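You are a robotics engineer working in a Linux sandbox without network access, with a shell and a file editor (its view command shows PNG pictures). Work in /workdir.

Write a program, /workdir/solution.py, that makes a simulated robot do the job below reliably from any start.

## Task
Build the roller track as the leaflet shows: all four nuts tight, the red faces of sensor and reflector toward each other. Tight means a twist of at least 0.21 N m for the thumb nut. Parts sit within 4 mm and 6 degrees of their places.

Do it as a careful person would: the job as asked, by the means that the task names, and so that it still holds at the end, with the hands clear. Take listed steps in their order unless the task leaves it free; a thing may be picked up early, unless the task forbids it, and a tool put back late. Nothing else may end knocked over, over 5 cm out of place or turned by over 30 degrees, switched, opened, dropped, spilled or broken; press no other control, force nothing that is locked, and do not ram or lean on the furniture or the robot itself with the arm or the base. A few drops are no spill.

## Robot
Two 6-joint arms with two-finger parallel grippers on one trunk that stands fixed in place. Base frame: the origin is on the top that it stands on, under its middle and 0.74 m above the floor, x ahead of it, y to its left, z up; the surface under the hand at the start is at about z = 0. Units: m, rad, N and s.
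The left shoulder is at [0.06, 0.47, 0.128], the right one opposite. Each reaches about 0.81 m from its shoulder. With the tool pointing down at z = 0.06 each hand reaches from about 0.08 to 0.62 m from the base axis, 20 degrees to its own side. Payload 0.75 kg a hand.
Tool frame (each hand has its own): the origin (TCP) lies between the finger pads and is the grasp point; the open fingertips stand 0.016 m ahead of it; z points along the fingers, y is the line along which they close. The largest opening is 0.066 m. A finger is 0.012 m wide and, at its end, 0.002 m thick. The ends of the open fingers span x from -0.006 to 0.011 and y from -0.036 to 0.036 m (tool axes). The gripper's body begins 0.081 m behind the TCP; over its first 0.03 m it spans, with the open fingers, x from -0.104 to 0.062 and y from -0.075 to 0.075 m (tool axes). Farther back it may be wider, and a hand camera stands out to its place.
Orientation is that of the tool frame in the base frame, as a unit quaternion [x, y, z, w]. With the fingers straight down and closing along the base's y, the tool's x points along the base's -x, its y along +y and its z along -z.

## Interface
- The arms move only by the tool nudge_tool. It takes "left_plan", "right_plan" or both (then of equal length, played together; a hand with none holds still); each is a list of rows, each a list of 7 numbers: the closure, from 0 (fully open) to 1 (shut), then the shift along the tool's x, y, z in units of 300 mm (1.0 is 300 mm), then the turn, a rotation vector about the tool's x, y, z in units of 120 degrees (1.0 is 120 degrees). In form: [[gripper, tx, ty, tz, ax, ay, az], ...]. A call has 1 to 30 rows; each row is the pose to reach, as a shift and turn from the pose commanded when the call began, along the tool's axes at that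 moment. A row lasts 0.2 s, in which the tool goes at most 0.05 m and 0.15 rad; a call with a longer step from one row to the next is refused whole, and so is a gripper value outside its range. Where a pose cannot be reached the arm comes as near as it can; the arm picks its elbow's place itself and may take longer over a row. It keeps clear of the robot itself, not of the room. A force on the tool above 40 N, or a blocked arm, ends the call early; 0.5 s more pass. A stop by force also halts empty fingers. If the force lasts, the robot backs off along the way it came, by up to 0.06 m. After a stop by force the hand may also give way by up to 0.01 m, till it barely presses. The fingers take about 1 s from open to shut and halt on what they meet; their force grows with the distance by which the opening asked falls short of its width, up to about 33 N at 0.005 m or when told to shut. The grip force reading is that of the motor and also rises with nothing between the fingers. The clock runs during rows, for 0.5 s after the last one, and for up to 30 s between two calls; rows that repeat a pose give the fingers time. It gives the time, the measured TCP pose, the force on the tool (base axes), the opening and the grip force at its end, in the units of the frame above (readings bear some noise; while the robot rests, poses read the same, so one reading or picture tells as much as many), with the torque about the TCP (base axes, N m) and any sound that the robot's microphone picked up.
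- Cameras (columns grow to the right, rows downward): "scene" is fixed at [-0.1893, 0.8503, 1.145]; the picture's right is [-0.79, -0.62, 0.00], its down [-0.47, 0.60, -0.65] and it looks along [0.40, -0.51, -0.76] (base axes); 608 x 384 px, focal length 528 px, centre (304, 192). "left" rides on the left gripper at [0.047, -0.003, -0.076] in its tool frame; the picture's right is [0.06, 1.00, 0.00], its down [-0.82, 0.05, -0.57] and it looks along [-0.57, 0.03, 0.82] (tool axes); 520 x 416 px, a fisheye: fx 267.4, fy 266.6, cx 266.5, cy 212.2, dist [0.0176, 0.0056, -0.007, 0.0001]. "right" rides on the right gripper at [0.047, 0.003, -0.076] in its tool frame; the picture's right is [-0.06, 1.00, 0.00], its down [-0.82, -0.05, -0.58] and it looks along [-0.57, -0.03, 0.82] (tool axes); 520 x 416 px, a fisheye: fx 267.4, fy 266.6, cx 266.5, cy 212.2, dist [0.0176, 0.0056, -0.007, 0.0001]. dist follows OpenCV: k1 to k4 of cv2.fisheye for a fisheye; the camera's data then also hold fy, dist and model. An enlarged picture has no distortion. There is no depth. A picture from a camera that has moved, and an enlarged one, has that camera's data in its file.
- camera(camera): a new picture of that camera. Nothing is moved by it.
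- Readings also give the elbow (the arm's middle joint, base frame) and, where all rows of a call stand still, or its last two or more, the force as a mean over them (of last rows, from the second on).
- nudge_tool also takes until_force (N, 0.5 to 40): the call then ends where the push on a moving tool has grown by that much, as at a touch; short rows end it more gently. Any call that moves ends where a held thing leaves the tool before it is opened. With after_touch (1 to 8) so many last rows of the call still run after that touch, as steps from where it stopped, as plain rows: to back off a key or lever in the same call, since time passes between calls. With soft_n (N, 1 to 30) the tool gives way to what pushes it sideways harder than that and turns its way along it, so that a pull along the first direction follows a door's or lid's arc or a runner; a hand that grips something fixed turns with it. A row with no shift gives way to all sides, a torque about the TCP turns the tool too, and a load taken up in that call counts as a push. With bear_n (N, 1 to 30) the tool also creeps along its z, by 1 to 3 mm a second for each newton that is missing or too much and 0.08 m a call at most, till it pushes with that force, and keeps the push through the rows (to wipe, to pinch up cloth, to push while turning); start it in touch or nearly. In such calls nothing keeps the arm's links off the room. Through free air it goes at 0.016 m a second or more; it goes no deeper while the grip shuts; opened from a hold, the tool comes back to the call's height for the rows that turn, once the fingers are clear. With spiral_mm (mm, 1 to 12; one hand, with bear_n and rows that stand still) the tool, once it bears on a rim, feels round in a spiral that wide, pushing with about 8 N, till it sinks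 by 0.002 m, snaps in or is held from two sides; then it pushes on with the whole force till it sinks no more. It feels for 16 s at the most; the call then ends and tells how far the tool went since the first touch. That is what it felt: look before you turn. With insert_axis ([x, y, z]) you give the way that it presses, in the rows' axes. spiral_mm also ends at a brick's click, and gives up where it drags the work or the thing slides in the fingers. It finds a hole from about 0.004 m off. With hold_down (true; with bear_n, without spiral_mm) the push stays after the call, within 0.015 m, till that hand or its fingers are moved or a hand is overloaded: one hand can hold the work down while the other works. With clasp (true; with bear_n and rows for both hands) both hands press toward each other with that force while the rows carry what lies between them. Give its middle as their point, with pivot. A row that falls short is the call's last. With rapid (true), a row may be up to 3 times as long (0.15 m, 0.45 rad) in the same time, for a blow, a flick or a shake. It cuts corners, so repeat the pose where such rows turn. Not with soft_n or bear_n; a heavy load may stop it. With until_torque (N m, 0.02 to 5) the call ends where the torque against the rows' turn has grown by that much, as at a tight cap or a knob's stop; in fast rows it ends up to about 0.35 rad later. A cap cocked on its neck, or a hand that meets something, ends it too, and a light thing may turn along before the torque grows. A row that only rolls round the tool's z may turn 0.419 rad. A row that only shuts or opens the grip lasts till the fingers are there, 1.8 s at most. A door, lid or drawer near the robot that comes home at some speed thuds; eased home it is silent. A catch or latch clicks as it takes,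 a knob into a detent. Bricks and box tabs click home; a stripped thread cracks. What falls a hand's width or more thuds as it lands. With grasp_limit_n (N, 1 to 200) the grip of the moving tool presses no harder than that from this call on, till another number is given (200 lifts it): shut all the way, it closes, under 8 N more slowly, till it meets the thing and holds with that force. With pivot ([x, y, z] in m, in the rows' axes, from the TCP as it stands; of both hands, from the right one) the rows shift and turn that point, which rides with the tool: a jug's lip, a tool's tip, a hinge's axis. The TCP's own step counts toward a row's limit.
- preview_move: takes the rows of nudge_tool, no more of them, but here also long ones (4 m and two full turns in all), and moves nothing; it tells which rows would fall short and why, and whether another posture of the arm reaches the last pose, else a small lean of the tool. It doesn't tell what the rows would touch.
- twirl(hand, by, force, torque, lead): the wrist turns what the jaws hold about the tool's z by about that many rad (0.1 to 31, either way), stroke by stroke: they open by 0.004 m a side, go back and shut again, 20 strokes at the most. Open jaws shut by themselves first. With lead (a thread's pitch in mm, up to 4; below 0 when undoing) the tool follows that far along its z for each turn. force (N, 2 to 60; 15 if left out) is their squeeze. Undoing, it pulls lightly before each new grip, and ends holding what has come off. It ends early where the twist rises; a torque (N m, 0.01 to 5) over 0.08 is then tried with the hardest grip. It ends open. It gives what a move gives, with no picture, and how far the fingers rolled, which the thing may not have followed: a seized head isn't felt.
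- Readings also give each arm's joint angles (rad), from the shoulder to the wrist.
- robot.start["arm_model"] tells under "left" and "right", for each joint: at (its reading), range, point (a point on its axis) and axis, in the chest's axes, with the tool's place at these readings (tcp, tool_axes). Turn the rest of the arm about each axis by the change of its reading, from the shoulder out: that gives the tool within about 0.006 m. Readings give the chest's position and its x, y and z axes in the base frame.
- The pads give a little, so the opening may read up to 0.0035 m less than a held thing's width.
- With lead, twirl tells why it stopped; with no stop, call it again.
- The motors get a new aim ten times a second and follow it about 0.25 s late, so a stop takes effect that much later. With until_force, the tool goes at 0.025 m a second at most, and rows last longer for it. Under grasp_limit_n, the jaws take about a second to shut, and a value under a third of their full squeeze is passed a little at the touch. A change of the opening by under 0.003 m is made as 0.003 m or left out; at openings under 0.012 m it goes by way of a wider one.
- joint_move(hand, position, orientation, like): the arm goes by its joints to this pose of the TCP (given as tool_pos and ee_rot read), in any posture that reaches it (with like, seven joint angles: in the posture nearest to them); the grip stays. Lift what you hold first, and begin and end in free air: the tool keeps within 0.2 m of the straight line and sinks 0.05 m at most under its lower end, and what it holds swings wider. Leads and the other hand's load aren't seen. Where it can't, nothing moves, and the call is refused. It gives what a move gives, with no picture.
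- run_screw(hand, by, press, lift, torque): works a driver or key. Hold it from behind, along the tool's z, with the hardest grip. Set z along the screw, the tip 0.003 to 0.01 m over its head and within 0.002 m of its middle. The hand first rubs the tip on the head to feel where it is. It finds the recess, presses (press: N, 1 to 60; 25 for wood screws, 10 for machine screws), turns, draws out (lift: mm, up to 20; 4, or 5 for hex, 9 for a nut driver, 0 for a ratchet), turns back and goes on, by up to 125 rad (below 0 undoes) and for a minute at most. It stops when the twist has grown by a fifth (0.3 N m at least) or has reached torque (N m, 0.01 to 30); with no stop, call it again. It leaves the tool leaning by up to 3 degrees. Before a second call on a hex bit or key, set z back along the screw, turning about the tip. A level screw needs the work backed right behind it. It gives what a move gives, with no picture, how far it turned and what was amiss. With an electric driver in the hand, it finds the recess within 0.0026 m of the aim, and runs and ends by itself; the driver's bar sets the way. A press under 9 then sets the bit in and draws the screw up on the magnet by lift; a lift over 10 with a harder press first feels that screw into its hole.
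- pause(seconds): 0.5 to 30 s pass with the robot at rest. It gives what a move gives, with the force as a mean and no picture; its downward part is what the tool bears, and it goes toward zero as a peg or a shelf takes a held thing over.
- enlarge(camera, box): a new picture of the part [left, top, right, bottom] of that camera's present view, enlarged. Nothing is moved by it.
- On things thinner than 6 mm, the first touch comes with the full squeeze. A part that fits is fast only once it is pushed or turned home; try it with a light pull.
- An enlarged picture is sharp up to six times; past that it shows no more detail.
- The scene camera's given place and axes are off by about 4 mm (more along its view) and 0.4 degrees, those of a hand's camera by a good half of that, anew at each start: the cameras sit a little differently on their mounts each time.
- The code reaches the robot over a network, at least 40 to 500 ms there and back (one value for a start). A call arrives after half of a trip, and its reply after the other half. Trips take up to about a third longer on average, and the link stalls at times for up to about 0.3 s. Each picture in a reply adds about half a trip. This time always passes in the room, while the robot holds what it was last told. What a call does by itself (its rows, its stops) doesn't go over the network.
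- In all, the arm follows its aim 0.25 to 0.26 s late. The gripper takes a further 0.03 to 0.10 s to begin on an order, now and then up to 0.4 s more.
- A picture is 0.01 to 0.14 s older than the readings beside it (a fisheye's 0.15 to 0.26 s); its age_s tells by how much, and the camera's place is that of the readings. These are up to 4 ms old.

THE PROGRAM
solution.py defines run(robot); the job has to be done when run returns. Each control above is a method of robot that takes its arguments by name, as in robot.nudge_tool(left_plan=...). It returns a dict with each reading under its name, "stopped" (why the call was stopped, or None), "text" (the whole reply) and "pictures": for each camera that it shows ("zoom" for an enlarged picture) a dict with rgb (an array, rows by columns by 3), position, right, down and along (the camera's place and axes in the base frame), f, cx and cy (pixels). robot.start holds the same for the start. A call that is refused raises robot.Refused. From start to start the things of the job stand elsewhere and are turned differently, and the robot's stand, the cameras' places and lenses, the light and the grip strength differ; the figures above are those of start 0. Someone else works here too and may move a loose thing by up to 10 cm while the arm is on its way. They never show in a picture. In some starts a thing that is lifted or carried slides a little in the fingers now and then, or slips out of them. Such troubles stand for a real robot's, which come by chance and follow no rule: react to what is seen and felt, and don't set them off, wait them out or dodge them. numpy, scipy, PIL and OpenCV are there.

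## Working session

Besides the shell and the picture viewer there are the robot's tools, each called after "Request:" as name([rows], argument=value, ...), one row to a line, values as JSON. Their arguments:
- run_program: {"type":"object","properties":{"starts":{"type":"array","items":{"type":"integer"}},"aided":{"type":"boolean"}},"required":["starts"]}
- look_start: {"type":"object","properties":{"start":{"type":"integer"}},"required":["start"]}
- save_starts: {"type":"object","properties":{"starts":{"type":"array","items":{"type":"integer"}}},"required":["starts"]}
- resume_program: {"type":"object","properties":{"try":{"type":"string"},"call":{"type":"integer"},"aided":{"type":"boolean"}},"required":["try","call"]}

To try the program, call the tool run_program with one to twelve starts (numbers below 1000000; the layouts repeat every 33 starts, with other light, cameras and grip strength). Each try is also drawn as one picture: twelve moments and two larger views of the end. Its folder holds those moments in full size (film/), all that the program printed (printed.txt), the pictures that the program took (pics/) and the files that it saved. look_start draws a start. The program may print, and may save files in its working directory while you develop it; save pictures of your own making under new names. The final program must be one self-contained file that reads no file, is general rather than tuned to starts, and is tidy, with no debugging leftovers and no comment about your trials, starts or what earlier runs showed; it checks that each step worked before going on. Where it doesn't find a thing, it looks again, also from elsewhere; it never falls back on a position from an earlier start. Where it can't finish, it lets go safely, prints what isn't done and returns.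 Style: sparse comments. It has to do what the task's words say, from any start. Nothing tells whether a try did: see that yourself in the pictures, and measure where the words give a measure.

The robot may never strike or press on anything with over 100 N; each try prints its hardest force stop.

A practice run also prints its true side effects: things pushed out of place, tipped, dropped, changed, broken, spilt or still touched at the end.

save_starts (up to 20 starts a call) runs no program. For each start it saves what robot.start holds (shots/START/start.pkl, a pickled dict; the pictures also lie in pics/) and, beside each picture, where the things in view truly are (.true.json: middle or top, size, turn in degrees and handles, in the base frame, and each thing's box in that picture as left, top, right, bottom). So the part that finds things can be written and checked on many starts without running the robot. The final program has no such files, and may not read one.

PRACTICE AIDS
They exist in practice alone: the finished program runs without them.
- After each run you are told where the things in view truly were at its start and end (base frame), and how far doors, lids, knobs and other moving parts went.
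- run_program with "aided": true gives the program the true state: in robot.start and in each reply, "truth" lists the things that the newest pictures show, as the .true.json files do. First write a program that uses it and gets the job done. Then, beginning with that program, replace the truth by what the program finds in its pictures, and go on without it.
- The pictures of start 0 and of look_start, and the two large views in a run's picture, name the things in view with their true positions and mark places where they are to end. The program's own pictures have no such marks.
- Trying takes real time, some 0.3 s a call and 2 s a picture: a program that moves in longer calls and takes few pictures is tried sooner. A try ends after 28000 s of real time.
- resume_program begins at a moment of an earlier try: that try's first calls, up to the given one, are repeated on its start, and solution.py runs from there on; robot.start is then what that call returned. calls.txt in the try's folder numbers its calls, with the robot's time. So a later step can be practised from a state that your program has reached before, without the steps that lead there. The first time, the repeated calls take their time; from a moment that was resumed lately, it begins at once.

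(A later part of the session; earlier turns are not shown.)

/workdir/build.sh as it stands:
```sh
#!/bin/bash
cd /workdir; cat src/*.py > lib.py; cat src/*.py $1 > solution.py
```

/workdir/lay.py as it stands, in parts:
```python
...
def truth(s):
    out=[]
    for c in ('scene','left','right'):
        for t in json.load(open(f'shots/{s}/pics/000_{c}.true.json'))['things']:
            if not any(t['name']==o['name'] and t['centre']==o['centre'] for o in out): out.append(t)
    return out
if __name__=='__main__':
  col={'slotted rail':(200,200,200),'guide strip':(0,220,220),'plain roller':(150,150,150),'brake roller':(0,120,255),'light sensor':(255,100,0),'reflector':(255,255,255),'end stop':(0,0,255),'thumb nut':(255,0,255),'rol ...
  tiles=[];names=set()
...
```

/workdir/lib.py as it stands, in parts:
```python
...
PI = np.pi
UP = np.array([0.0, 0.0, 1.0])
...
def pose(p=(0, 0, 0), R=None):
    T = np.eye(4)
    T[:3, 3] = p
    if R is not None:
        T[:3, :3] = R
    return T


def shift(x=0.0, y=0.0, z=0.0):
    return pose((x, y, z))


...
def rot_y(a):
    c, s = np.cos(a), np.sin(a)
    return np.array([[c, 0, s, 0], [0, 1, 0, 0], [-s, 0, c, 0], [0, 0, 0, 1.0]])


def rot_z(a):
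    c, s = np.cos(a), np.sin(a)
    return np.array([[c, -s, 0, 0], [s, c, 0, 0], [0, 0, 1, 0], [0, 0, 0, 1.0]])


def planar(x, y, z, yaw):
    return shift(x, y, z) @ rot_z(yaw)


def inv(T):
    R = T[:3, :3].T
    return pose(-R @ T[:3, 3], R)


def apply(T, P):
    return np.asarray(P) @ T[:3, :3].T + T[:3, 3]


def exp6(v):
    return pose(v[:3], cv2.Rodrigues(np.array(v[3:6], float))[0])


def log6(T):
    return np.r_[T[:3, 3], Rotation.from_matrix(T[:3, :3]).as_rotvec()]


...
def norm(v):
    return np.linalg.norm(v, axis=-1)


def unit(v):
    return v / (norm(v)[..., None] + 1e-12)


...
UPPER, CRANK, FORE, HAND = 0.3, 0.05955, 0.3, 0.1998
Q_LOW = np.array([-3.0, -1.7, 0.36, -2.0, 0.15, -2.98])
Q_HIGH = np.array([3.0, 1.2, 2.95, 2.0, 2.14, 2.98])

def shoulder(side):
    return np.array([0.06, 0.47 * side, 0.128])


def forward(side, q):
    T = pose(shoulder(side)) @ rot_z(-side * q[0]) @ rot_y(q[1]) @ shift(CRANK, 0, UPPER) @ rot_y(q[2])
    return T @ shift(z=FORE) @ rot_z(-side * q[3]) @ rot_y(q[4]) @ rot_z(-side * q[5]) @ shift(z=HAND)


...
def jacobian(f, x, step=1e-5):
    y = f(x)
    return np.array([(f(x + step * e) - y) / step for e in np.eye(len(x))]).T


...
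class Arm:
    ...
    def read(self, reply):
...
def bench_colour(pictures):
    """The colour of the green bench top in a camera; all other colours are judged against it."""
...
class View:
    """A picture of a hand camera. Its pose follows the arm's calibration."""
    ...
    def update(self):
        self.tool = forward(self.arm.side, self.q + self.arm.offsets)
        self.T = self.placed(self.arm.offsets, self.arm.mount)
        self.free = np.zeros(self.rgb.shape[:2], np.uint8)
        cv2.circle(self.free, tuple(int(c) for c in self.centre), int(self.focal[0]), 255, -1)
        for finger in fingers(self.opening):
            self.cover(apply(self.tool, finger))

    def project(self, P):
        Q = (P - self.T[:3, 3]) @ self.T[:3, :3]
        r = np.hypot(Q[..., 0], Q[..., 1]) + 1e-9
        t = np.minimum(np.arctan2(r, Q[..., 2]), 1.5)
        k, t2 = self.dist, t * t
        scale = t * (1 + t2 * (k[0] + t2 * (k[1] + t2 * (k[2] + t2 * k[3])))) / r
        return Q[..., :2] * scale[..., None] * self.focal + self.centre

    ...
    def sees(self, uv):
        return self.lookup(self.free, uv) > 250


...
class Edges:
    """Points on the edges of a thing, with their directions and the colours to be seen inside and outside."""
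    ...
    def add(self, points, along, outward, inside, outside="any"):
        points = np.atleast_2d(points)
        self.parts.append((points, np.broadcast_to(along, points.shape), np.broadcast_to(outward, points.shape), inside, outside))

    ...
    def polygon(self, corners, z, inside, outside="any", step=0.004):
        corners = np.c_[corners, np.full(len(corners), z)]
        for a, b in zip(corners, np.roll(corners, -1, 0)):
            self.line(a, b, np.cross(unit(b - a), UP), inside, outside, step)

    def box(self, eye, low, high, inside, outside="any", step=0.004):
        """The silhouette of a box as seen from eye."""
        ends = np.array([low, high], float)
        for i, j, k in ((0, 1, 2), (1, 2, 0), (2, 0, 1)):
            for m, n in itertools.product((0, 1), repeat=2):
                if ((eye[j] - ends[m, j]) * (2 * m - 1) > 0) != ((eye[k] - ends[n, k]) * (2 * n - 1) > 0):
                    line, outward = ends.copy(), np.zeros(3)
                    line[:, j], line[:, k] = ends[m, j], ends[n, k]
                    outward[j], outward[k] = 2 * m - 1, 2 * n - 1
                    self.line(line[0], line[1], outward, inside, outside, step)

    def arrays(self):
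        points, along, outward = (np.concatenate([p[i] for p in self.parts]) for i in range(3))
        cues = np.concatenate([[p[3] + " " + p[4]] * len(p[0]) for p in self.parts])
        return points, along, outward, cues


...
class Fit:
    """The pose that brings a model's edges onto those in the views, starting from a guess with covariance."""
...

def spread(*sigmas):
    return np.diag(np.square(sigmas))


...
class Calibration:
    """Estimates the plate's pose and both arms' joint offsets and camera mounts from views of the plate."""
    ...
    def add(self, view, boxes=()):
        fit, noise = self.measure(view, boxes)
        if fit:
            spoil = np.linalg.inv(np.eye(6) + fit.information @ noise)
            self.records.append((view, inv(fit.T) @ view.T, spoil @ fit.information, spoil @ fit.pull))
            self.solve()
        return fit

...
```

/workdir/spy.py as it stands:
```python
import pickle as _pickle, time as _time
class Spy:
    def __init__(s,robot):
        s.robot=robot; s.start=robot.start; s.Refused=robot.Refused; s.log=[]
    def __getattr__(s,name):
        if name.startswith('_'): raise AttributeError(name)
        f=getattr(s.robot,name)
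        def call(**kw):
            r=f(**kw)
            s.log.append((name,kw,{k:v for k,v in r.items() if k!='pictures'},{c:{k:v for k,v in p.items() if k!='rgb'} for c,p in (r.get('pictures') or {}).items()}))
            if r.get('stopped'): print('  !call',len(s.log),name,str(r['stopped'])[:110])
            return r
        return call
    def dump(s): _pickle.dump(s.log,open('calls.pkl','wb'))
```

```bash
cd /workdir
python3 - <<'E'
s=open('src/a_base.py').read()
s=s.replace("0.15, -2.98])","0.15, -2.95])").replace("2.14, 2.98])","2.14, 2.95])")
open('src/a_base.py','w').write(s)
s=open('src/b_vision.py').read()
a=s.index("    def box(self, eye"); b=s.index("    def arrays(self)")
s=s[:a]+'''    def box(self, eye, low, high, inside, outside="any", step=0.004, rounding=0.0003):
        """The silhouette of a box with rounded edges as seen from eye."""
        ends = np.array([np.add(low, rounding), np.subtract(high, rounding)])
        for i, j, k in ((0, 1, 2), (1, 2, 0), (2, 0, 1)):
            for m, n in itertools.product((0, 1), repeat=2):
                if ((eye[j] - ends[m, j]) * (2 * m - 1) > 0) != ((eye[k] - ends[n, k]) * (2 * n - 1) > 0):
                    line = ends.copy()
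                    line[:, j], line[:, k] = ends[m, j], ends[n, k]
                    outward = unit(np.cross(line[1] - line[0], eye - line[0]))
                    outward *= np.sign(outward[j] * (2 * m - 1) + outward[k] * (2 * n - 1))
                    self.line(*(line + rounding * outward), outward, inside, outside, step)

    def rod(self, eye, a, b, radius, inside, outside="any", step=0.004):
        """The two long silhouettes of a cylinder."""
        along = unit(b - a)
        toward = eye - a - along * ((eye - a) @ along)
        lean = min(radius / norm(toward), 1.0)
        for s in (1, -1):
            outward = unit(toward) * lean + s * np.cross(along, unit(toward)) * np.sqrt(1 - lean ** 2)
            self.line(a + radius * outward, b + radius * outward, outward, inside, outside, step)

    def hole(self, centre, radius, count=10):
        a = np.arange(count) * 2 * PI / count
        outward = np.c_[np.cos(a), np.sin(a), 0 * a]
        self.add(centre + radius * outward, np.cross(UP, outward), outward, "dark")

'''+s[b:]
s=s.replace('''def spread(*sigmas):''','''def wobble(view, T, distance=0.0003, angle=0.002):
    """The uncertainty of a view's own pose, expressed as a covariance of the pose T."""
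    C = inv(T) @ view.T
    A = np.eye(6)
    A[:3, 3:] = np.cross(np.eye(3), C[:3, 3])
    return A @ spread(*[distance] * 3, *[angle] * 3) @ A.T


def spread(*sigmas):''')
open('src/b_vision.py','w').write(s)
E
cat > src/d_parts.py <<'E'
# ---------------------------------------------------------------- the parts
# A part's frame lies in the middle of its underside, x along its length; a red face looks along +y.

SIZES = {"rail": (0.28, 0.018, 0.04), "strip": (0.28, 0.018, 0.016), "roller": (0.188, 0.028, 0.028),
         "brake roller": (0.188, 0.028, 0.028), "nut": (0.032, 0.032, 0.018), "end stop": (0.1, 0.02, 0.062),
         "sensor": (0.034, 0.022, 0.075), "reflector": (0.034, 0.022, 0.075)}
SLOTS = np.arange(-2, 3) * 0.048
ROLLER_RADIUS, ROLLER_BODY, ROLLER_CAP = 0.014, 0.075, 0.0045
TIP = np.array([0.004, 0.0, 0.016])


class Part:
    def __init__(self, kind, T):
        self.kind, self.T = kind, T
        self.size = np.array(SIZES[kind])
        self.low, self.high = self.size * [-0.5, -0.5, 0], self.size * [0.5, 0.5, 1]
        self.round = "roller" in kind
        self.fitted = False

    @property
    def middle(self):
        return apply(self.T, self.size * [0, 0, 0.5])

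    def boxes(self, T=None):
        T = self.T if T is None else T
        if self.round:
            return [(T, np.array([-ROLLER_BODY, -0.014, 0]), np.array([ROLLER_BODY, 0.014, 0.024])),
                    (T, np.array([-0.094, -0.004, 0.01]), np.array([0.094, 0.004, 0.018]))]
        return [(T, self.low, self.high)]

    def hull(self):
        """Points on the part's surface, about 12 mm apart."""
        points = []
        for _, low, high in self.boxes():
            axes = [np.linspace(a, b, int((b - a) / 0.014) + 2) for a, b in zip(low, high)]
            points.append(np.stack(np.meshgrid(*axes), -1).reshape(-1, 3))
        return np.concatenate(points)

    def edges(self, eye):
        edges = Edges()
        if self.round:
            roller_edges(edges, eye, "orange" if self.kind == "brake roller" else "any")
        elif self.kind == "nut":
            nut_edges(edges, eye)
        elif self.kind == "rail":
            rail_edges(edges, eye)
        elif self.kind == "strip":
            edges.box(eye, self.low, self.high, "yellow")
            for x in (-0.125, 0.125):
                edges.hole(np.array([x, 0, self.size[2]]), 0.005)
        else:
            paint = {"end stop": "red", "sensor": "blue", "reflector": "any"}[self.kind]
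            edges.box(eye, self.low, self.high, paint, step=0.003, rounding=0.0018)
        return edges


def roller_edges(edges, eye, paint):
    centre, x = np.array([0, 0, ROLLER_RADIUS]), np.array([1.0, 0, 0])
    body = ROLLER_BODY - ROLLER_CAP
    edges.rod(eye, centre - body * x, centre + body * x, ROLLER_RADIUS, paint)
    facing = np.arctan2(eye[2] - centre[2], eye[1]) + np.linspace(-1, 1, 9)
    outward = np.c_[0 * facing, np.cos(facing), np.sin(facing)]
    for s in (1, -1):
        rim = centre + ROLLER_RADIUS * outward
        edges.add(rim + s * body * x, np.cross(x, outward), -s * x, "dark")
        if s * eye[0] < ROLLER_BODY:
            edges.add(rim + s * ROLLER_BODY * x, np.cross(x, outward), s * x, "dark")
        hidden_length = max(0.0, 0.011 * (ROLLER_BODY - s * eye[0]) / norm(eye[1:] - centre[1:]))
        if hidden_length < 0.014:
            edges.rod(eye, centre + s * (ROLLER_BODY + hidden_length + 0.002) * x, centre + s * 0.093 * x, 0.0034, "any", step=0.003)
            edges.add(centre + s * 0.094 * x + 0.0034 * outward[3:6], np.cross(x, outward[3:6]), s * x, "any")


def nut_edges(edges, eye):
    a = np.arange(48) * PI / 24
    outline = (0.0146 + 0.0014 * np.cos(6 * a))[:, None] * np.c_[np.cos(a), np.sin(a), 0 * a]
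    along = unit(np.roll(outline, -1, 0) - np.roll(outline, 1, 0))
    outward = np.cross(along, UP)
    sight = unit(eye - outline)
    near, radial = (sight * outward).sum(1) > 0, (sight * unit(outline)).sum(1) > 0
    outline[:, 2] = np.where(near, 0.0005, 0.0168)
    clear = near == radial
    edges.add(outline[clear], along[clear], outward[clear], "dark")
    edges.hole(np.array([0, 0, 0.018]), 0.004, 12)


def rail_edges(edges, eye):
    cuts = np.r_[-0.14, np.add.outer(SLOTS, [-0.0065, 0.0065]).ravel(), 0.14].reshape(-1, 2)
    for a, b in cuts:
        edges.polygon([(a, -0.009), (b, -0.009), (b, 0.009), (a, 0.009)], 0.04, "any")
    if abs(eye[1]) > 0.015:
        s = np.sign(eye[1])
        edges.line((-0.14, 0.009 * s, 0), (0.14, 0.009 * s, 0), (0, s, -1), "any", step=0.008)
    for x in (-0.125, 0.125):
        edges.hole(np.array([x, 0, 0.04]), 0.005)


E
cat > off.py <<'E'
from lib import *
import pickle,glob,json,time,os
from lay import truth
np.set_printoptions(suppress=True,linewidth=190,precision=1)
NAMES={'slotted rail':'rail','guide strip':'strip','plain roller':'roller','brake roller':'brake roller','thumb nut':'nut','end stop':'end stop','light sensor':'sensor','reflector':'reflector'}
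def true_parts(things):
    out=[]
    for t in things:
        k=NAMES.get(t['name'])
        if k: out.append(Part(k,planar(*t['centre'][:2],max(0,t['centre'][2]-SIZES[k][2]/2) if 'roller' in k else 0,np.radians(t['yaw'])+(PI/2 if 'roller' in k or k=='end stop' else 0))))
    return out
class FakeArm:
    def __init__(s,n): s.name=n; s.side=1 if n=='left' else -1; s.offsets=np.zeros(6); s.mount=np.zeros(6)
def load(f):
    L=[l for l in pickle.load(open(f,'rb')) if l[0] in('left','right')]
    arms=[FakeArm('left'),FakeArm('right')]; views=[]
    for n,q,tag,op,p,e in L:
        a=arms[n=='right']; a.q=q; a.opening=op; views.append(View(a,p)); views[-1].tag=tag if isinstance(tag,str) else ''
    for a in arms: a.bench=bench_colour([v.rgb for v in views if v.arm is a and v.tag in('survey','start','first','')])
    return arms,views
def draw(v,edges=None,T=None,im=None,col=(0,0,255),sc=1):
    if im is None:
        im=np.clip(v.rgb/v.arm.bench*[150,180,150],0,255).astype('u1')[...,::-1].copy()
        im[v.free==0]//=2
        if sc!=1: im=cv2.resize(im,None,fx=sc,fy=sc,interpolation=cv2.INTER_CUBIC)
    if edges is not None:
      for u in v.project(apply(T,edges(apply(inv(T),v.T[:3,3])).arrays()[0])): cv2.circle(im,tuple(np.int32(np.round((u+.5)*sc-.5))),0 if sc<3 else 1,col,-1)
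    return im
def crop(v,im,P,h,sc):
    c=np.int32((v.project(np.array(P))+.5)*sc); im=cv2.copyMakeBorder(im,*[h]*4,cv2.BORDER_CONSTANT); c=np.clip(c,0,[520*sc,416*sc])
    return im[c[1]:c[1]+2*h,c[0]:c[0]+2*h]
def tile(ims,cols,f='v/a.png',sc=1):
    ims=list(ims)
    while len(ims)%cols: ims.append(ims[0]*0)
    im=np.vstack([np.hstack(ims[k:k+cols]) for k in range(0,len(ims),cols)])
    cv2.imwrite(f,im if sc==1 else cv2.resize(im,None,fx=sc,fy=sc,interpolation=cv2.INTER_AREA))
def calibrated(s):
    f=sorted(glob.glob(f'runs/*_start{s}/log.pkl'))[-1]
    arms,views=load(f); c=f[:-7]+'cal.npz'; C=Calibration(arms)
    if os.path.exists(c):
        d=np.load(c); C.x,C.covariance=d['x'],d['c']
        for arm,own in zip(arms,C.x[3:].reshape(2,12)): arm.offsets,arm.mount=own[:6],own[6:]
    else:
        order=views[:4][::-1]+[v for v in views if v.tag=='cal'] if views[0].tag else [views[i] for i in (4,14,15,5,16,6,17,7,18,8,19,9)]
        for v in order: C.add(v)
        np.savez(c,x=C.x,c=C.covariance)
    for v in views: v.update()
    return arms,views,C
SURVEYED=(0,2,3,4,7,8,9,10,12,13,15,16)
E
rm -f runs/012_start6/log.pkl.bak; mv runs/012_start6/log.pkl runs/012_start6/hand.pkl; ./build.sh "spy.py exp5.py"
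cat > t9.py <<'E'
from off import *
import collections
E=collections.defaultdict(list); ims={}
for s in SURVEYED:
    arms,views,C=calibrated(s); P=true_parts(truth(s))
    for p in P:
        boxes=[b for o in P if o is not p for b in o.boxes()]
        vs=sorted([v for v in views if v.sees(v.project(p.middle[None]))[0]],key=lambda v:norm(v.T[:3,3]-p.middle))[:3]
        if not vs: print(s,p.kind,'unseen'); continue
        cov=spread(.003,.003,.0003,.003,.003 if not p.round else .05,.03)
        f=max((Fit(vs,p.edges,p.T@rot_z(a),cov,(5,3,2),boxes) for a in ((0,PI/6) if p.kind=='nut' else (0,))),key=lambda f:f.support)
        e=log6(inv(p.T)@f.T); E[p.kind].append(np.r_[e[:3]*1000,np.degrees(e[5]),f.score,f.seen,s])
        d=norm(vs[0].T[:3,3]-p.middle)
        if p.kind not in ims or d<ims[p.kind][0]: ims[p.kind]=(d,crop(vs[0],draw(vs[0],p.edges,f.T,sc=3),p.middle,220,3))
np.set_printoptions(precision=2)
for k,e in E.items():
    e=np.array(e); print(k,len(e),'rms',np.sqrt((e[:,:3]**2).mean(0)),'max',np.abs(e[:,:2]).max(0),'yaw',np.median(np.abs(e[:,3])).round(2),'score',np.percentile(e[:,4],[0,10,50]),e[e[:,4].argmin(),6])
tile([i[1] for i in ims.values()],4)
E
time python3 t9.py
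```

```text
rail 24 rms [1.75 2.05 0.19] max [3.32 4.26] yaw 0.27 score [0.22 0.24 0.57] 0.0
strip 24 rms [2.7  2.65 0.24] max [5.84 5.57] yaw 0.3 score [0.55 0.67 0.82] 12.0
roller 48 rms [1.6  1.84 0.07] max [3.35 4.56] yaw 0.36 score [0.1  0.25 0.42] 0.0
brake roller 12 rms [1.75 2.5  0.09] max [4.45 4.79] yaw 0.32 score [0.06 0.55 0.63] 0.0
sensor 12 rms [2.98 2.84 0.04] max [5.59 6.04] yaw 0.3 score [0.09 0.17 0.35] 2.0
reflector 12 rms [2.73 1.78 0.05] max [4.62 3.92] yaw 0.3 score [0.19 0.23 0.58] 13.0
end stop 12 rms [2.74 2.64 0.1 ] max [5.67 5.4 ] yaw 0.35 score [0.16 0.23 0.52] 12.0
nut 45 rms [2.81 3.02 0.09] max [8.24 7.17] yaw 0.11 score [0.24 0.35 0.94] 9.0
real	1m17.266s
user	1m14.925s
sys	0m0.573s
```

View /workdir/v/a.png

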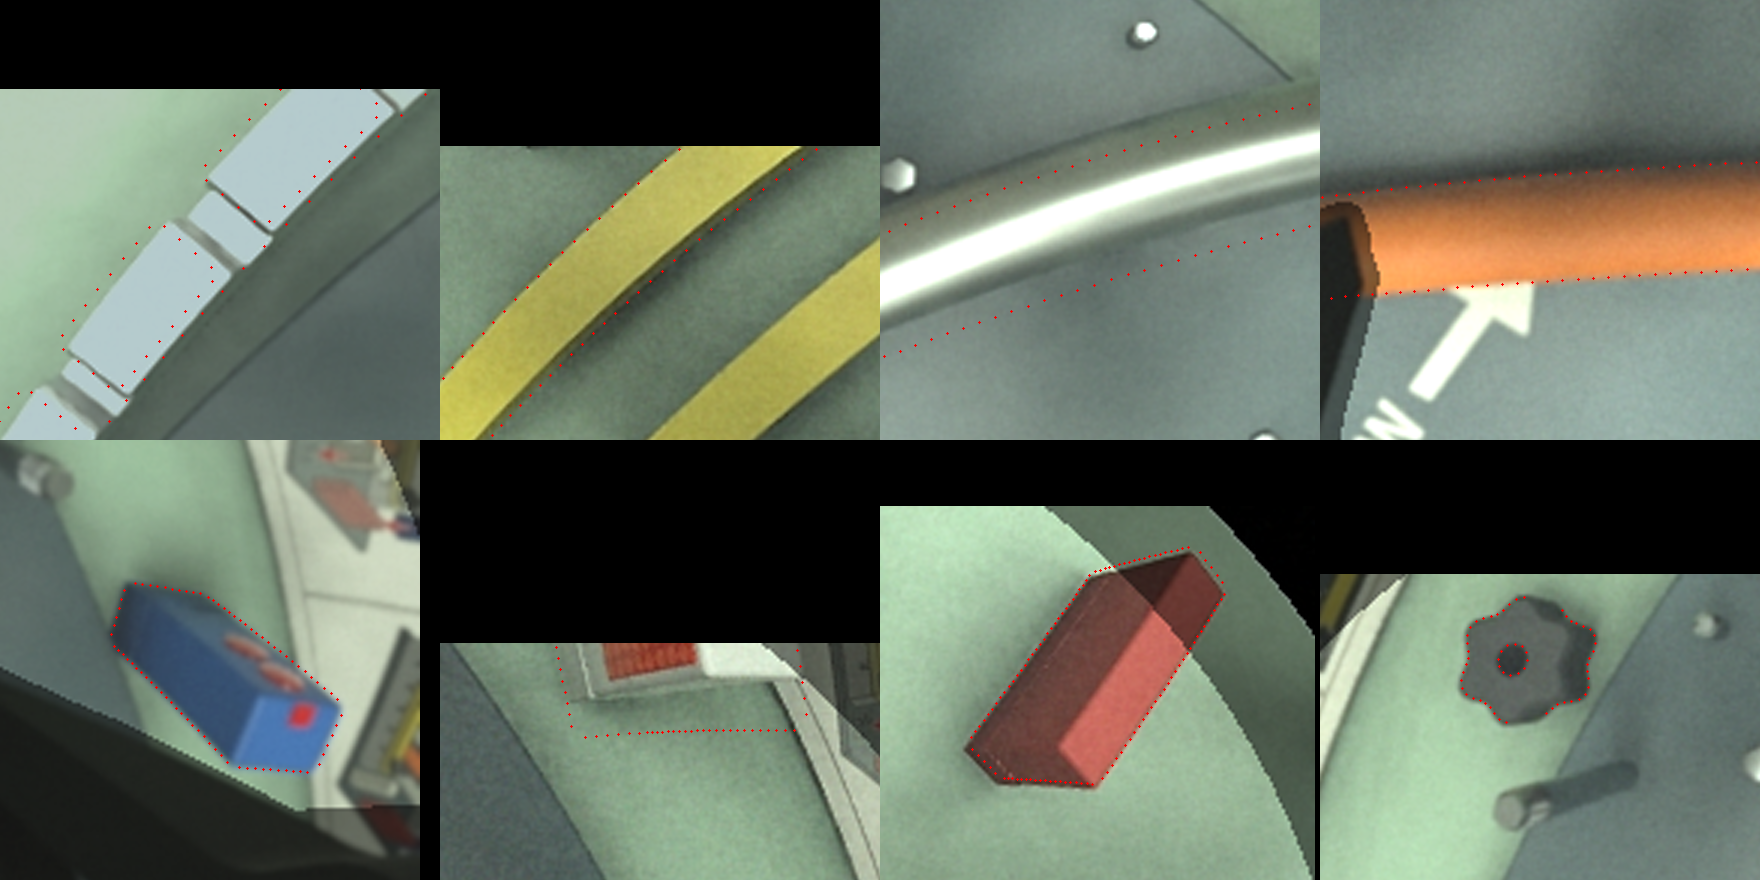

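```bash
cd /workdir && cat > t10.py <<'E'
from off import *
for s in (0,2,4,9,12,13):
    arms,views,C=calibrated(s); P=true_parts(truth(s)); print('start',s,C.x[3:9]*1000,C.x[15:21]*1000)
    for p in [p for p in P if p.kind in('nut','end stop')][:4]:
        boxes=[b for o in P if o is not p for b in o.boxes()]
        vs=sorted([v for v in views if v.sees(v.project(apply(p.T,p.hull()))).all()],key=lambda v:norm(v.T[:3,3]-p.middle))[:6]
        cov=spread(.005,.005,.0001,.001,.001,.03); out=[]
        for v in vs:
            f=Fit([v],p.edges,p.T,cov,(14,9,5,3,2),boxes)
            if f.score>.5: out.append(v.arm.name[0]+str((f.T[:2,3]-p.T[:2,3])*1000))
        print('  ',p.kind,np.round(p.T[:2,3]*100),*out)
E
python3 t10.py
```

```text
start 0 [  7.3  -2.3   0.2 -62.7  -1.6 -11.3] [ -5.8  -3.9   1.4  59.  -60.  -14.3]
   end stop [32. 47.] l[0.5 5.5] l[-1.2  4.6] l[0.9 5.2] l[1.4 5.8] l[1.7 5.5]
   nut [ 44. -34.] r[10.9  4.7] r[10.7  8.3] l[9.  5.9]
   nut [ 44. -20.] r[7.7 8.3] r[9.  7.4] r[8.  3.2] r[8.5 7.3]
   nut [ 48. -42.] r[12.2  7.7] r[13.2  4.1] r[12.5  7.8] l[12.6  4.4] l[10.8  4.8]
start 2 [ 12.5   2.6  -8.2   2.7 -16.2  -5.2] [ -5.1   2.2   1.4 -13.5  30.9 -40. ]
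   end stop [38. 56.] l[ 8.5 -5. ] l[ 7.2 -5.1]
   nut [ 53. -41.] r[-5.1 -4.9] r[-5.3 -6. ] r[-5.4 -4.2] r[-4.3 -7.7] l[ -4.5 -10.8] l[-6.5 -9.7]
   nut [ 61. -25.] r[-3.1 -6.4] r[-3.4 -6.1] r[-3.1 -7.3] r[-4.1 -7.2] r[-4.  -7.4] r[-5.3 -7.4]
   nut [ 48. -22.] r[-4.3 -4.4] r[-2.7 -3.8] r[-2.7 -3.9] r[-5.  -5.1] r[-3.6 -5.2] r[-3.8 -5.4]
start 4 [ 10.9   1.9  -3.  -23.3 -15.   84.2] [  0.8   4.4  -1.9 -27.   10.9 -11.5]
   end stop [53. 40.] l[ 3.8 -1. ] l[ 4.4 -2.3] l[ 5.5 -3.2] r[ 4.7 -3.4]
   nut [ 53. -32.] r[ 0.2 -2.2] r[-1.  -2.7] r[-0.5 -2.7] r[ 1.3 -2.2] r[-0.3 -4.4] r[ 0.7 -4.2]
   nut [ 40. -58.] r[-1.6 -2.5] r[-2.3 -2.2] r[-2.6 -2.4] r[-2.8 -2.4]
   nut [ 32. -58.] r[-1.2 -1.8] r[-1.9 -0.6]
start 9 [-30.6  -4.2   0.6  71.3  -4.4   9.8] [  5.8   4.    1.5  -7.2 -39.2 -46.1]
   end stop [13. 16.]
   nut [ 21. -40.] r[ 7.1 -1.1] r[ 7.3 -1.8] r[ 7.5 -1. ] r[ 7.8 -1.3] r[ 6.7 -1.5] l[ 6.9 -0.1]
   nut [ 42. -81.] r[ 9.4 -0.4] r[10.3 -0.5] r[10.7 -1.4]
   nut [ 56. -70.] r[8.5 0.4] r[8.1 0.9] r[8.8 0.9] r[7.9 1.4] r[10.9 -1.7] l[ 7.8 -0.4]
start 12 [  3.1   3.8  -9.2  30.8 -28.6 -28.7] [  3.    2.6   1.6 -36.2  18.7 -78.1]
   end stop [38. 46.] l[ 8.  -5.3] l[ 7.8 -6.1] l[ 7.4 -5.2] l[ 7.5 -5.7] l[ 7.  -6.3] r[ 7.4 -4.9]
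   nut [ 47. -28.] r[-1.3 -6.1] r[-0.9 -6.2] r[-0.7 -5.8] r[-0.7 -7.8] r[-1.5 -8.1] l[ -0.6 -10. ]
   nut [ 20. -52.] r[-3.5 -3.8] r[-3.4 -3.9] l[-4.7 -5.9] l[-5.4 -5.8]
start 13 [ -1.8  -2.3  -6.5   5.5  41.1 -26.6] [  6.7  -0.6   7.7 -20.4  30.7  73.5]
   end stop [30. 45.] l[-5.2 -2.2] l[-4.5 -2.7] l[-6.4 -2.9] l[-7.7 -3.2]
   nut [ 64. -25.] r[-5.7 -2.2] r[-6.9 -3.7] r[-5.  -2.3] r[-8.5 -2.6] r[-5.  -2.3]
   nut [ 50. -27.] r[-7.4 -2.2] r[-5.6 -1.1] r[-5.6 -1.5] r[-5.8 -1.9] r[-4.7 -2.3] r[-5.7 -2. ]
   nut [ 64. -31.] r[-8.2 -1.9] r[-8.7 -1.9] r[-6.8 -3.3] r[-5.3 -1.8] r[-5.2 -2.1] r[-3.  -2.6]
```

```bash
cd /workdir && cat > t11.py <<'E'
from off import *
# per-view camera measurements against plate (+ nothing else), saved for model tests
out={}
for s in SURVEYED:
    arms,views,C=calibrated(s); P=true_parts(truth(s)); rec=[]; last={}
    for v in views:
        d=np.sign(v.q-last.get(v.arm.name,v.q)); dq=v.q-last.get(v.arm.name,v.q); last[v.arm.name]=v.q
        cov=wobble(v,C.plate,.003,.012)
        f=Fit([v],plate_edges,C.plate,cov,(9,6,4,2.5,2))
        if f.support>70 and f.score>.5: rec.append((v.arm.side,v.q,dq,v.on_tool,inv(f.T)@v.T,f.information,v.tag,f.support))
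    out[s]=(C.x,rec)
pickle.dump(out,open('v/rec.pkl','wb'))
E
python3 t11.py; cat > t12.py <<'E'
from off import *
from scipy.optimize import least_squares
D=pickle.load(open('v/rec.pkl','rb'))
def grav(side,q):
    def U(q):
        T1=rot_y(q[1]); T2=T1@shift(CRANK,0,UPPER)@rot_y(q[2]); T3=T2@shift(z=FORE)@rot_z(-side*q[3])@rot_y(q[4])
        return np.array([9.8*(.8*apply(T1,[0.02,0,.2])[2]+.7*apply(T2,[0,0,.14])[2]+.7*apply(T3,[0,0,.09])[2])])
    return -jacobian(U,q)[0]
def lin(s):
    x,rec=D[s]; rows=[]
    for side,q,dq,on,back,H,tag,sup in rec:
        own=x[3:].reshape(2,12)[0 if side==1 else 1]
        def f(p): return log6(back@inv(exp6(p[15:21]*1)@forward(side,q+own[:6]+p[3:9])@on@exp6(own[6:]+p[9:15]))@planar(x[0]+p[0],x[1]+p[1],0,x[2]+p[2]))
        r=f(np.zeros(21)); J=jacobian(f,np.zeros(21)); Jq=J[:,3:9]
        rows.append((side,r,J,Jq,grav(side,q),np.clip(dq/.01,-1,1),H,own,tag))
    return rows
R={s:lin(s) for s in D}
def solve(s,model,jn):
    n=3+2*30; A=[];b=[];ld=0
    sig=np.r_[1,1,1,np.tile(np.r_[[.03,.02,.02,.06,.06,.06],[.003]*3+[.006]*3,[.004]*3+[.008]*3 if 'b' in model else [1e-7]*6,[.003,.003,.005,.02,.02,.02] if 'g' in model else [1e-7]*6,[.004]*6 if 'p' in model else [1e-7]*6],2)]
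    c=np.zeros(n); c[3:15]=D[s][0][3:15]; c[33:45]=D[s][0][15:]
    for side,r,J,Jq,g,d,H,own,tag in R[s]:
        o=3 if side==1 else 33; a=np.zeros((6,n)); a[:,:3]=J[:,:3]; a[:,o:o+18]=J[:,3:]; a[:,o+18:o+24]=Jq*g; a[:,o+24:o+30]=Jq*d
        S=np.linalg.inv(H+np.eye(6)*1e2)*2+Jq@np.diag(np.square(jn))@Jq.T+spread(*[.0001]*3,*[.0003]*3)
        W=np.linalg.inv(np.linalg.cholesky(S)); A.append(W@a); b.append(W@r); ld+=np.linalg.slogdet(S)[1]
    A=np.vstack(A+[np.diag(1/sig)]); b=np.r_[np.concatenate(b),c/sig]
    p=-np.linalg.lstsq(A*sig,b,rcond=None)[0]*sig
    return ((A@p+b)**2).sum()+ld+np.linalg.slogdet((A*sig).T@(A*sig))[1],p+c
if __name__=='__main__':
  print(sum(len(r) for r in R.values()))
  for model in ('','b','g','p','gp','gpb'):
    print(model,[round(sum(solve(s,model,[j]*6)[0] for s in D)) for j in (.0002,.0005,.001,.002,.003)])
  for s in D:
    p=solve(s,'gp',[.0005]*6)[1]*1000; print(s,'g',p[21:27],p[51:57],'play',p[27:33],p[57:63])
E
python3 t12.py
```

```text
278
 [-18477, -18373, -18052, -17428, -16917]
b [-18570, -18389, -18013, -17365, -16854]
g [-18354, -18241, -17934, -17336, -16841]
p [-17932, -17841, -17580, -17059, -16622]
gp [-17804, -17719, -17477, -16980, -16556]
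gpb [-17800, -17686, -17420, -16917, -16496]
0 g [-0.  -0.4  0.4  6.4  1.9  0. ] [-0.  -0.3  0.1 -7.8 -8.9  0. ] play [ 0.  -0.5 -0.6  0.1 -0.4 -0.1] [ 0.1  0.3 -0.3 -0.4 -0.1  0.2]
2 g [ 0.  -0.7 -1.5 -6.   0.5 -0. ] [-0.  -1.3 -0.5 -6.3  4.3  0. ] play [-0.5  0.2 -0.  -0.7  0.3 -0.3] [-0.   0.5  0.8 -0.2  0.4 -0.7]
3 g [ -0.    0.2   2.7  -3.5 -10.4   0. ] [-0.   0.6  2.  -3.2 -4.6  0. ] play [-0.2 -0.7 -0.9  0.4 -0.3  0.5] [ 0.1 -0.2 -0.7  0.2 -1.5 -0.6]
4 g [-0.  -0.3 -1.4 -3.6 -3.9  0. ] [ 0.  -0.9 -1.1 -6.8 -1.   0. ] play [-0.3 -0.1 -0.3 -0.1 -0.4 -0.7] [-0.4 -0.   0.2  0.2  0.3 -0.4]
7 g [ 0.  -0.1  0.1 -6.8 -4.4  0. ] [-0.   0.2  1.4  8.9  3.6  0. ] play [-0.1 -0.4 -0.  -0.   0.1  0.3] [-0.2 -0.4 -0.2  0.5 -0.3  0.1]
8 g [-0.  -0.7 -2.  -6.1  9.3 -0. ] [ 0.  -0.8 -1.4 -5.5 -2.8  0. ] play [-0.7  0.1  0.1 -0.9  0.7 -0.2] [-0.1 -0.  -0.2  0.2 -0.1 -0.4]
9 g [-0.   0.1 -0.6  3.1 -7.7  0. ] [-0.   0.8 -0.4  6.2 -3.1 -0. ] play [ 0.1  0.4 -0.  -0.1 -0.1  0.1] [-0.2 -0.2 -0.3  0.8  0.1 -0.4]
10 g [-0.  -0.6 -2.7  0.9  0.3 -0. ] [ 0.  -0.5 -1.5 -1.8  0.5 -0. ] play [-0.5 -0.1  0.   0.5 -0.1 -0.7] [ 0.  -0.1 -0.3  0.5 -0.4 -0.2]
12 g [ 0.  -0.2 -1.5 -0.2  0.6  0. ] [-0.  -0.5 -0.9 -4.5 -1.1 -0. ] play [-0.3  0.4  0.5  0.3  0.4 -0.6] [-0.1 -0.3 -0.2  0.1 -0.4 -0.2]
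13 g [ 0.  -0.4 -0.4 -2.1  3.2 -0. ] [-0.   0.   2.8 -7.7 -8.3  0. ] play [-0.9 -0.1 -0.4 -0.7 -0.3 -0.6] [ 0.3 -0.7 -0.4  0.4 -0.7 -0.3]
15 g [-0.   0.2  0.9 -2.3 -8.8  0. ] [-0.  -0.7 -0.9  2.1  6.2 -0. ] play [-0.  -0.2 -0.   0.2 -0.1 -0.2] [-0.2 -0.5 -0.8  0.1 -0.5 -0. ]
16 g [ -0.    0.    0.3  -3.1 -11.1   0. ] [-0.  -0.8 -1.3  5.3 -2.7  0. ] play [-0.1 -0.2 -0.5 -0.1 -0.4 -0.1] [-0.4  0.1  0.1  0.1 -0.8 -0.1]
```

```bash
cd /workdir && cat > t13.py <<'E'
from off import *
D=pickle.load(open('v/rec.pkl','rb'))
# landmark pixels: nuts fitted per view, stored as pose in camera frame
if not os.path.exists('v/marks.pkl'):
    M={}
    for s in SURVEYED:
        arms,views,C=calibrated(s); P=true_parts(truth(s)); M[s]=[]
        for k,p in enumerate(P):
            if p.kind not in('nut','end stop','strip'): continue
            boxes=[b for o in P if o is not p for b in o.boxes()]
            for v in views:
                if norm(v.T[:3,3]-p.middle)<.5 and v.sees(v.project(apply(p.T,p.hull()))).all():
                    f=Fit([v],p.edges,p.T,spread(.006,.006,.0001,.001,.001,.03),(14,9,5,3,2),boxes)
                    if f.score>.6: M[s].append((v.arm.side,v.q,v.on_tool,apply(inv(v.T),apply(f.T,p.size*[0,0,.7])),apply(p.T,p.size*[0,0,.7]),k))
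    pickle.dump(M,open('v/marks.pkl','wb'))
M=pickle.load(open('v/marks.pkl','rb'))
def calib(s,sig,jn,tags,k=2):
    x,rec=D[s]; x=x.copy(); sg=np.r_[1,1,1,sig,sig]; c=np.r_[x[:3],np.zeros(24)]
    for it in range(2):
        H=np.diag(sg**-2.); g=H@(x-c)
        for side,q,dq,on,back,I,tag,sup in rec:
            if tag not in tags: continue
            o=3 if side==1 else 15; idx=np.r_[0:3,o:o+12]
            def f(p): return log6(back@inv(forward(side,q+p[3:9])@on@exp6(p[9:15]))@planar(p[0],p[1],0,p[2]))
            r=f(x[idx]); J=jacobian(f,x[idx]); Jq=J[:,3:9]
            W=np.linalg.inv(np.linalg.inv(I+np.eye(6)*1e2)*k+Jq@Jq.T*jn**2+spread(*[.0001]*3,*[.0003]*3)); W=W/max(1,r@W@r/15) if it else W
            H[np.ix_(idx,idx)]+=J.T@W@J; g[idx]+=J.T@W@r
        x=x-np.linalg.solve(H,g)
    return x
def test(s,x):
    E={}
    for side,q,on,Pc,Pt,k in M[s]:
        own=x[3:15] if side==1 else x[15:]; T=forward(side,q+own[:6])@on@exp6(own[6:]); d=apply(T,Pc)-T[:3,3]
        E.setdefault((side,k),[]).append((T[:3,3]+d*(Pt[2]-T[2,3])/d[2]-Pt)[:2])
    a=np.concatenate(list(E.values())); b=np.concatenate([np.array(e)-np.mean(e,0) for e in E.values() if len(e)>1])
    return np.sqrt((a**2).sum(1).mean())*1000,np.sqrt((b**2).sum(1).mean())*1000
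np.set_printoptions(precision=1)
ALL=('start','first','cal','survey')
for name,sig,jn,tags in (('old',None,0,0),('all',[.008,.008,.01,.06,.06,.03]+[.003]*3+[.006]*3,.0004,ALL),('loose',[.02,.02,.02,.05,.05,.05]+[.002]*3+[.004]*3,.0004,ALL),('loose',[.02,.02,.02,.05,.05,.05]+[.002]*3+[.004]*3,.001,ALL)):
    X=[D[s][0] if sig is None else calib(s,np.array(sig),jn,tags) for s in D]
    r=np.array([test(s,x) for s,x in zip(D,X)]); print(name,r[:,0],r[:,1],r.mean(0)); print('   rms params',np.sqrt((np.array(X)[:,3:].reshape(-1,12)**2).mean(0))*1000,np.array(X)[:,3:].reshape(-1,12).mean(0)*1000)
E
python3 t13.py
```

```text
old [11.1  7.3  4.   3.5  3.3  3.9  7.1  3.2  8.1  6.8  4.7  2.8] [1.5 1.1 1.3 1.2 0.5 0.8 0.7 0.6 0.9 0.9 1.  1.9] [5.5 1. ]
   rms params [13.   5.1  6.3 39.6 26.1 40.5  1.1  1.4  2.2  2.8  2.7  2.1] [-0.7 -0.8 -0.3  1.8  2.9 -2.3  0.4 -0.1 -0.5 -1.9 -0.4 -0.9]
all [11.   7.1  5.5  3.3  2.2  3.   7.1  3.7  7.4  6.9  4.6  2.1] [1.6 0.8 0.9 0.5 0.4 0.7 0.4 0.6 0.4 0.7 0.8 1. ] [5.3 0.7]
   rms params [13.3  5.1  5.8 39.5 25.1 41.2  1.3  1.3  2.3  2.5  2.7  2.3] [-0.9 -2.1  0.2  1.5  2.3 -2.4  0.6 -0.  -0.1 -0.7 -0.7 -1.1]
loose [10.9  7.3  5.4  3.4  2.3  2.9  7.1  3.7  7.5  7.1  4.7  2.1] [1.6 0.8 0.9 0.5 0.4 0.7 0.4 0.5 0.4 0.7 0.8 1. ] [5.4 0.7]
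   rms params [13.5  5.6  6.5 39.6 25.1 42.7  1.2  1.3  2.2  2.4  2.3  1.8] [-0.8 -2.3  0.5  1.5  2.2 -2.4  0.5 -0.  -0.1 -0.6 -0.8 -0.8]
loose [10.5  7.6  5.1  3.6  2.6  2.9  7.1  3.8  7.6  7.5  4.9  2. ] [1.5 0.8 0.9 0.6 0.5 0.8 0.5 0.6 0.5 0.8 0.8 1.1] [5.4 0.8]
   rms params [13.6  6.1  7.3 39.7 25.7 42.7  1.1  1.2  2.1  2.4  2.1  1.6] [-0.4 -2.2  1.   1.4  1.8 -2.   0.5 -0.  -0.2 -0.9 -0.7 -0.7]
```

```bash
cd /workdir && cat > t14.py <<'E'
from off import *
D=pickle.load(open('v/rec.pkl','rb')); M=pickle.load(open('v/marks.pkl','rb'))
def cam(side,q,on,p):
    S=pose(shoulder(side)); return S@exp6(p[12:18])@inv(S)@forward(side,q+p[:6])@on@exp6(p[6:12])
def calib(s,sig,jn=.0003,k=2):
    x0,rec=D[s]; x=np.r_[x0[:15],np.zeros(6),x0[15:],np.zeros(6)]; sg=np.r_[1,1,1,sig,sig]; c=np.r_[x[:3],np.zeros(36)]
    for it in range(2):
        H=np.diag(sg**-2.); g=H@(x-c); chi=((x-c)**2/sg**2).sum()
        for side,q,dq,on,back,I,tag,sup in rec:
            o=3 if side==1 else 21; idx=np.r_[0:3,o:o+18]
            def f(p): return log6(back@inv(cam(side,q,on,p[3:]))@planar(p[0],p[1],0,p[2]))
            r=f(x[idx]); J=jacobian(f,x[idx]); Jq=J[:,3:9]
            W=np.linalg.inv(np.linalg.inv(I+np.eye(6)*1e2)*k+Jq@Jq.T*jn**2+spread(*[.0001]*3,*[.0003]*3)); W=W/max(1,r@W@r/15) if it else W
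            H[np.ix_(idx,idx)]+=J.T@W@J; g[idx]+=J.T@W@r; chi+=r@W@r
        x=x-np.linalg.solve(H,g)
    return x,chi+np.linalg.slogdet(H*sg*sg[:,None])[1]
def test(s,x):
    E={};A=[]
    for side,q,on,Pc,Pt,k in M[s]:
        T=cam(side,q,on,x[3:21] if side==1 else x[21:]); d=apply(T,Pc)-T[:3,3]
        e=(T[:3,3]+d*(Pt[2]-T[2,3])/d[2]-Pt)[:2]; E.setdefault((side,k),[]).append(e); A+=[[1,0,-Pt[1],e[0]],[0,1,Pt[0]-.35,e[1]]]
    A=np.array(A); sol=np.linalg.lstsq(A[:,:3],A[:,3],rcond=None)[0]; a=A[:,3]-A[:,:3]@sol
    b=np.concatenate([np.array(e)-np.mean(e,0) for e in E.values() if len(e)>1])
    return np.sqrt((a**2).mean()*2)*1000,np.sqrt((b**2).sum(1).mean())*1000
np.set_printoptions(precision=2)
B=[.015,.008,.008,.045,.045,.045]+[.002]*3+[.003]*3; z=1e-6
for name,b in (('none',[z]*6),('xy',[.005,.005,z,z,z,z]),('xyz',[.005,.005,.003,z,z,z]),('all',[.005,.005,.003,.005,.005,z])):
    X=[calib(s,np.array(B+b)) for s in D]; ev=sum(x[1] for x in X); X=[x[0] for x in X]
    r=np.array([test(s,x) for s,x in zip(D,X)]); print(name,round(ev),r[:,0].round(1),r.mean(0)); print('   rms params',np.sqrt((np.array(X)[:,3:].reshape(-1,18)**2).mean(0))*1000)
E
python3 t14.py
```

```text
none 2793 [1.8 1.  1.1 0.6 0.9 0.9 0.6 0.7 0.9 0.9 0.9 1.2] [0.96 0.74]
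   rms params [13.54  4.87  5.46 39.54 25.09 42.8   1.19  1.29  2.2   2.19  2.27  1.68  0.    0.    0.    0.    0.    0.  ]
xy 2710 [1.8 0.9 0.7 0.7 0.8 0.6 0.6 0.8 1.  0.9 0.9 1.2] [0.92 0.7 ]
   rms params [11.06  4.52  4.25 39.94 25.26 42.74  1.13  1.24  2.18  2.11  2.12  1.56  1.33  1.17  0.    0.    0.    0.  ]
xyz 2728 [1.9 1.1 0.7 0.7 0.8 0.7 0.6 0.8 1.  1.1 0.8 1.1] [0.94 0.73]
   rms params [11.06  4.64  5.37 39.93 25.27 42.73  1.12  1.15  2.1   2.08  2.13  1.56  1.33  1.18  1.37  0.    0.    0.  ]
all 2703 [1.8 1.  0.7 0.5 0.9 0.7 0.6 0.6 1.  1.1 0.7 0.8] [0.85 0.61]
   rms params [10.97  3.67  5.61 39.74 25.28 42.79  1.11  1.16  2.09  1.96  1.98  1.45  1.32  1.24  0.98  2.78  3.08  0.  ]
```

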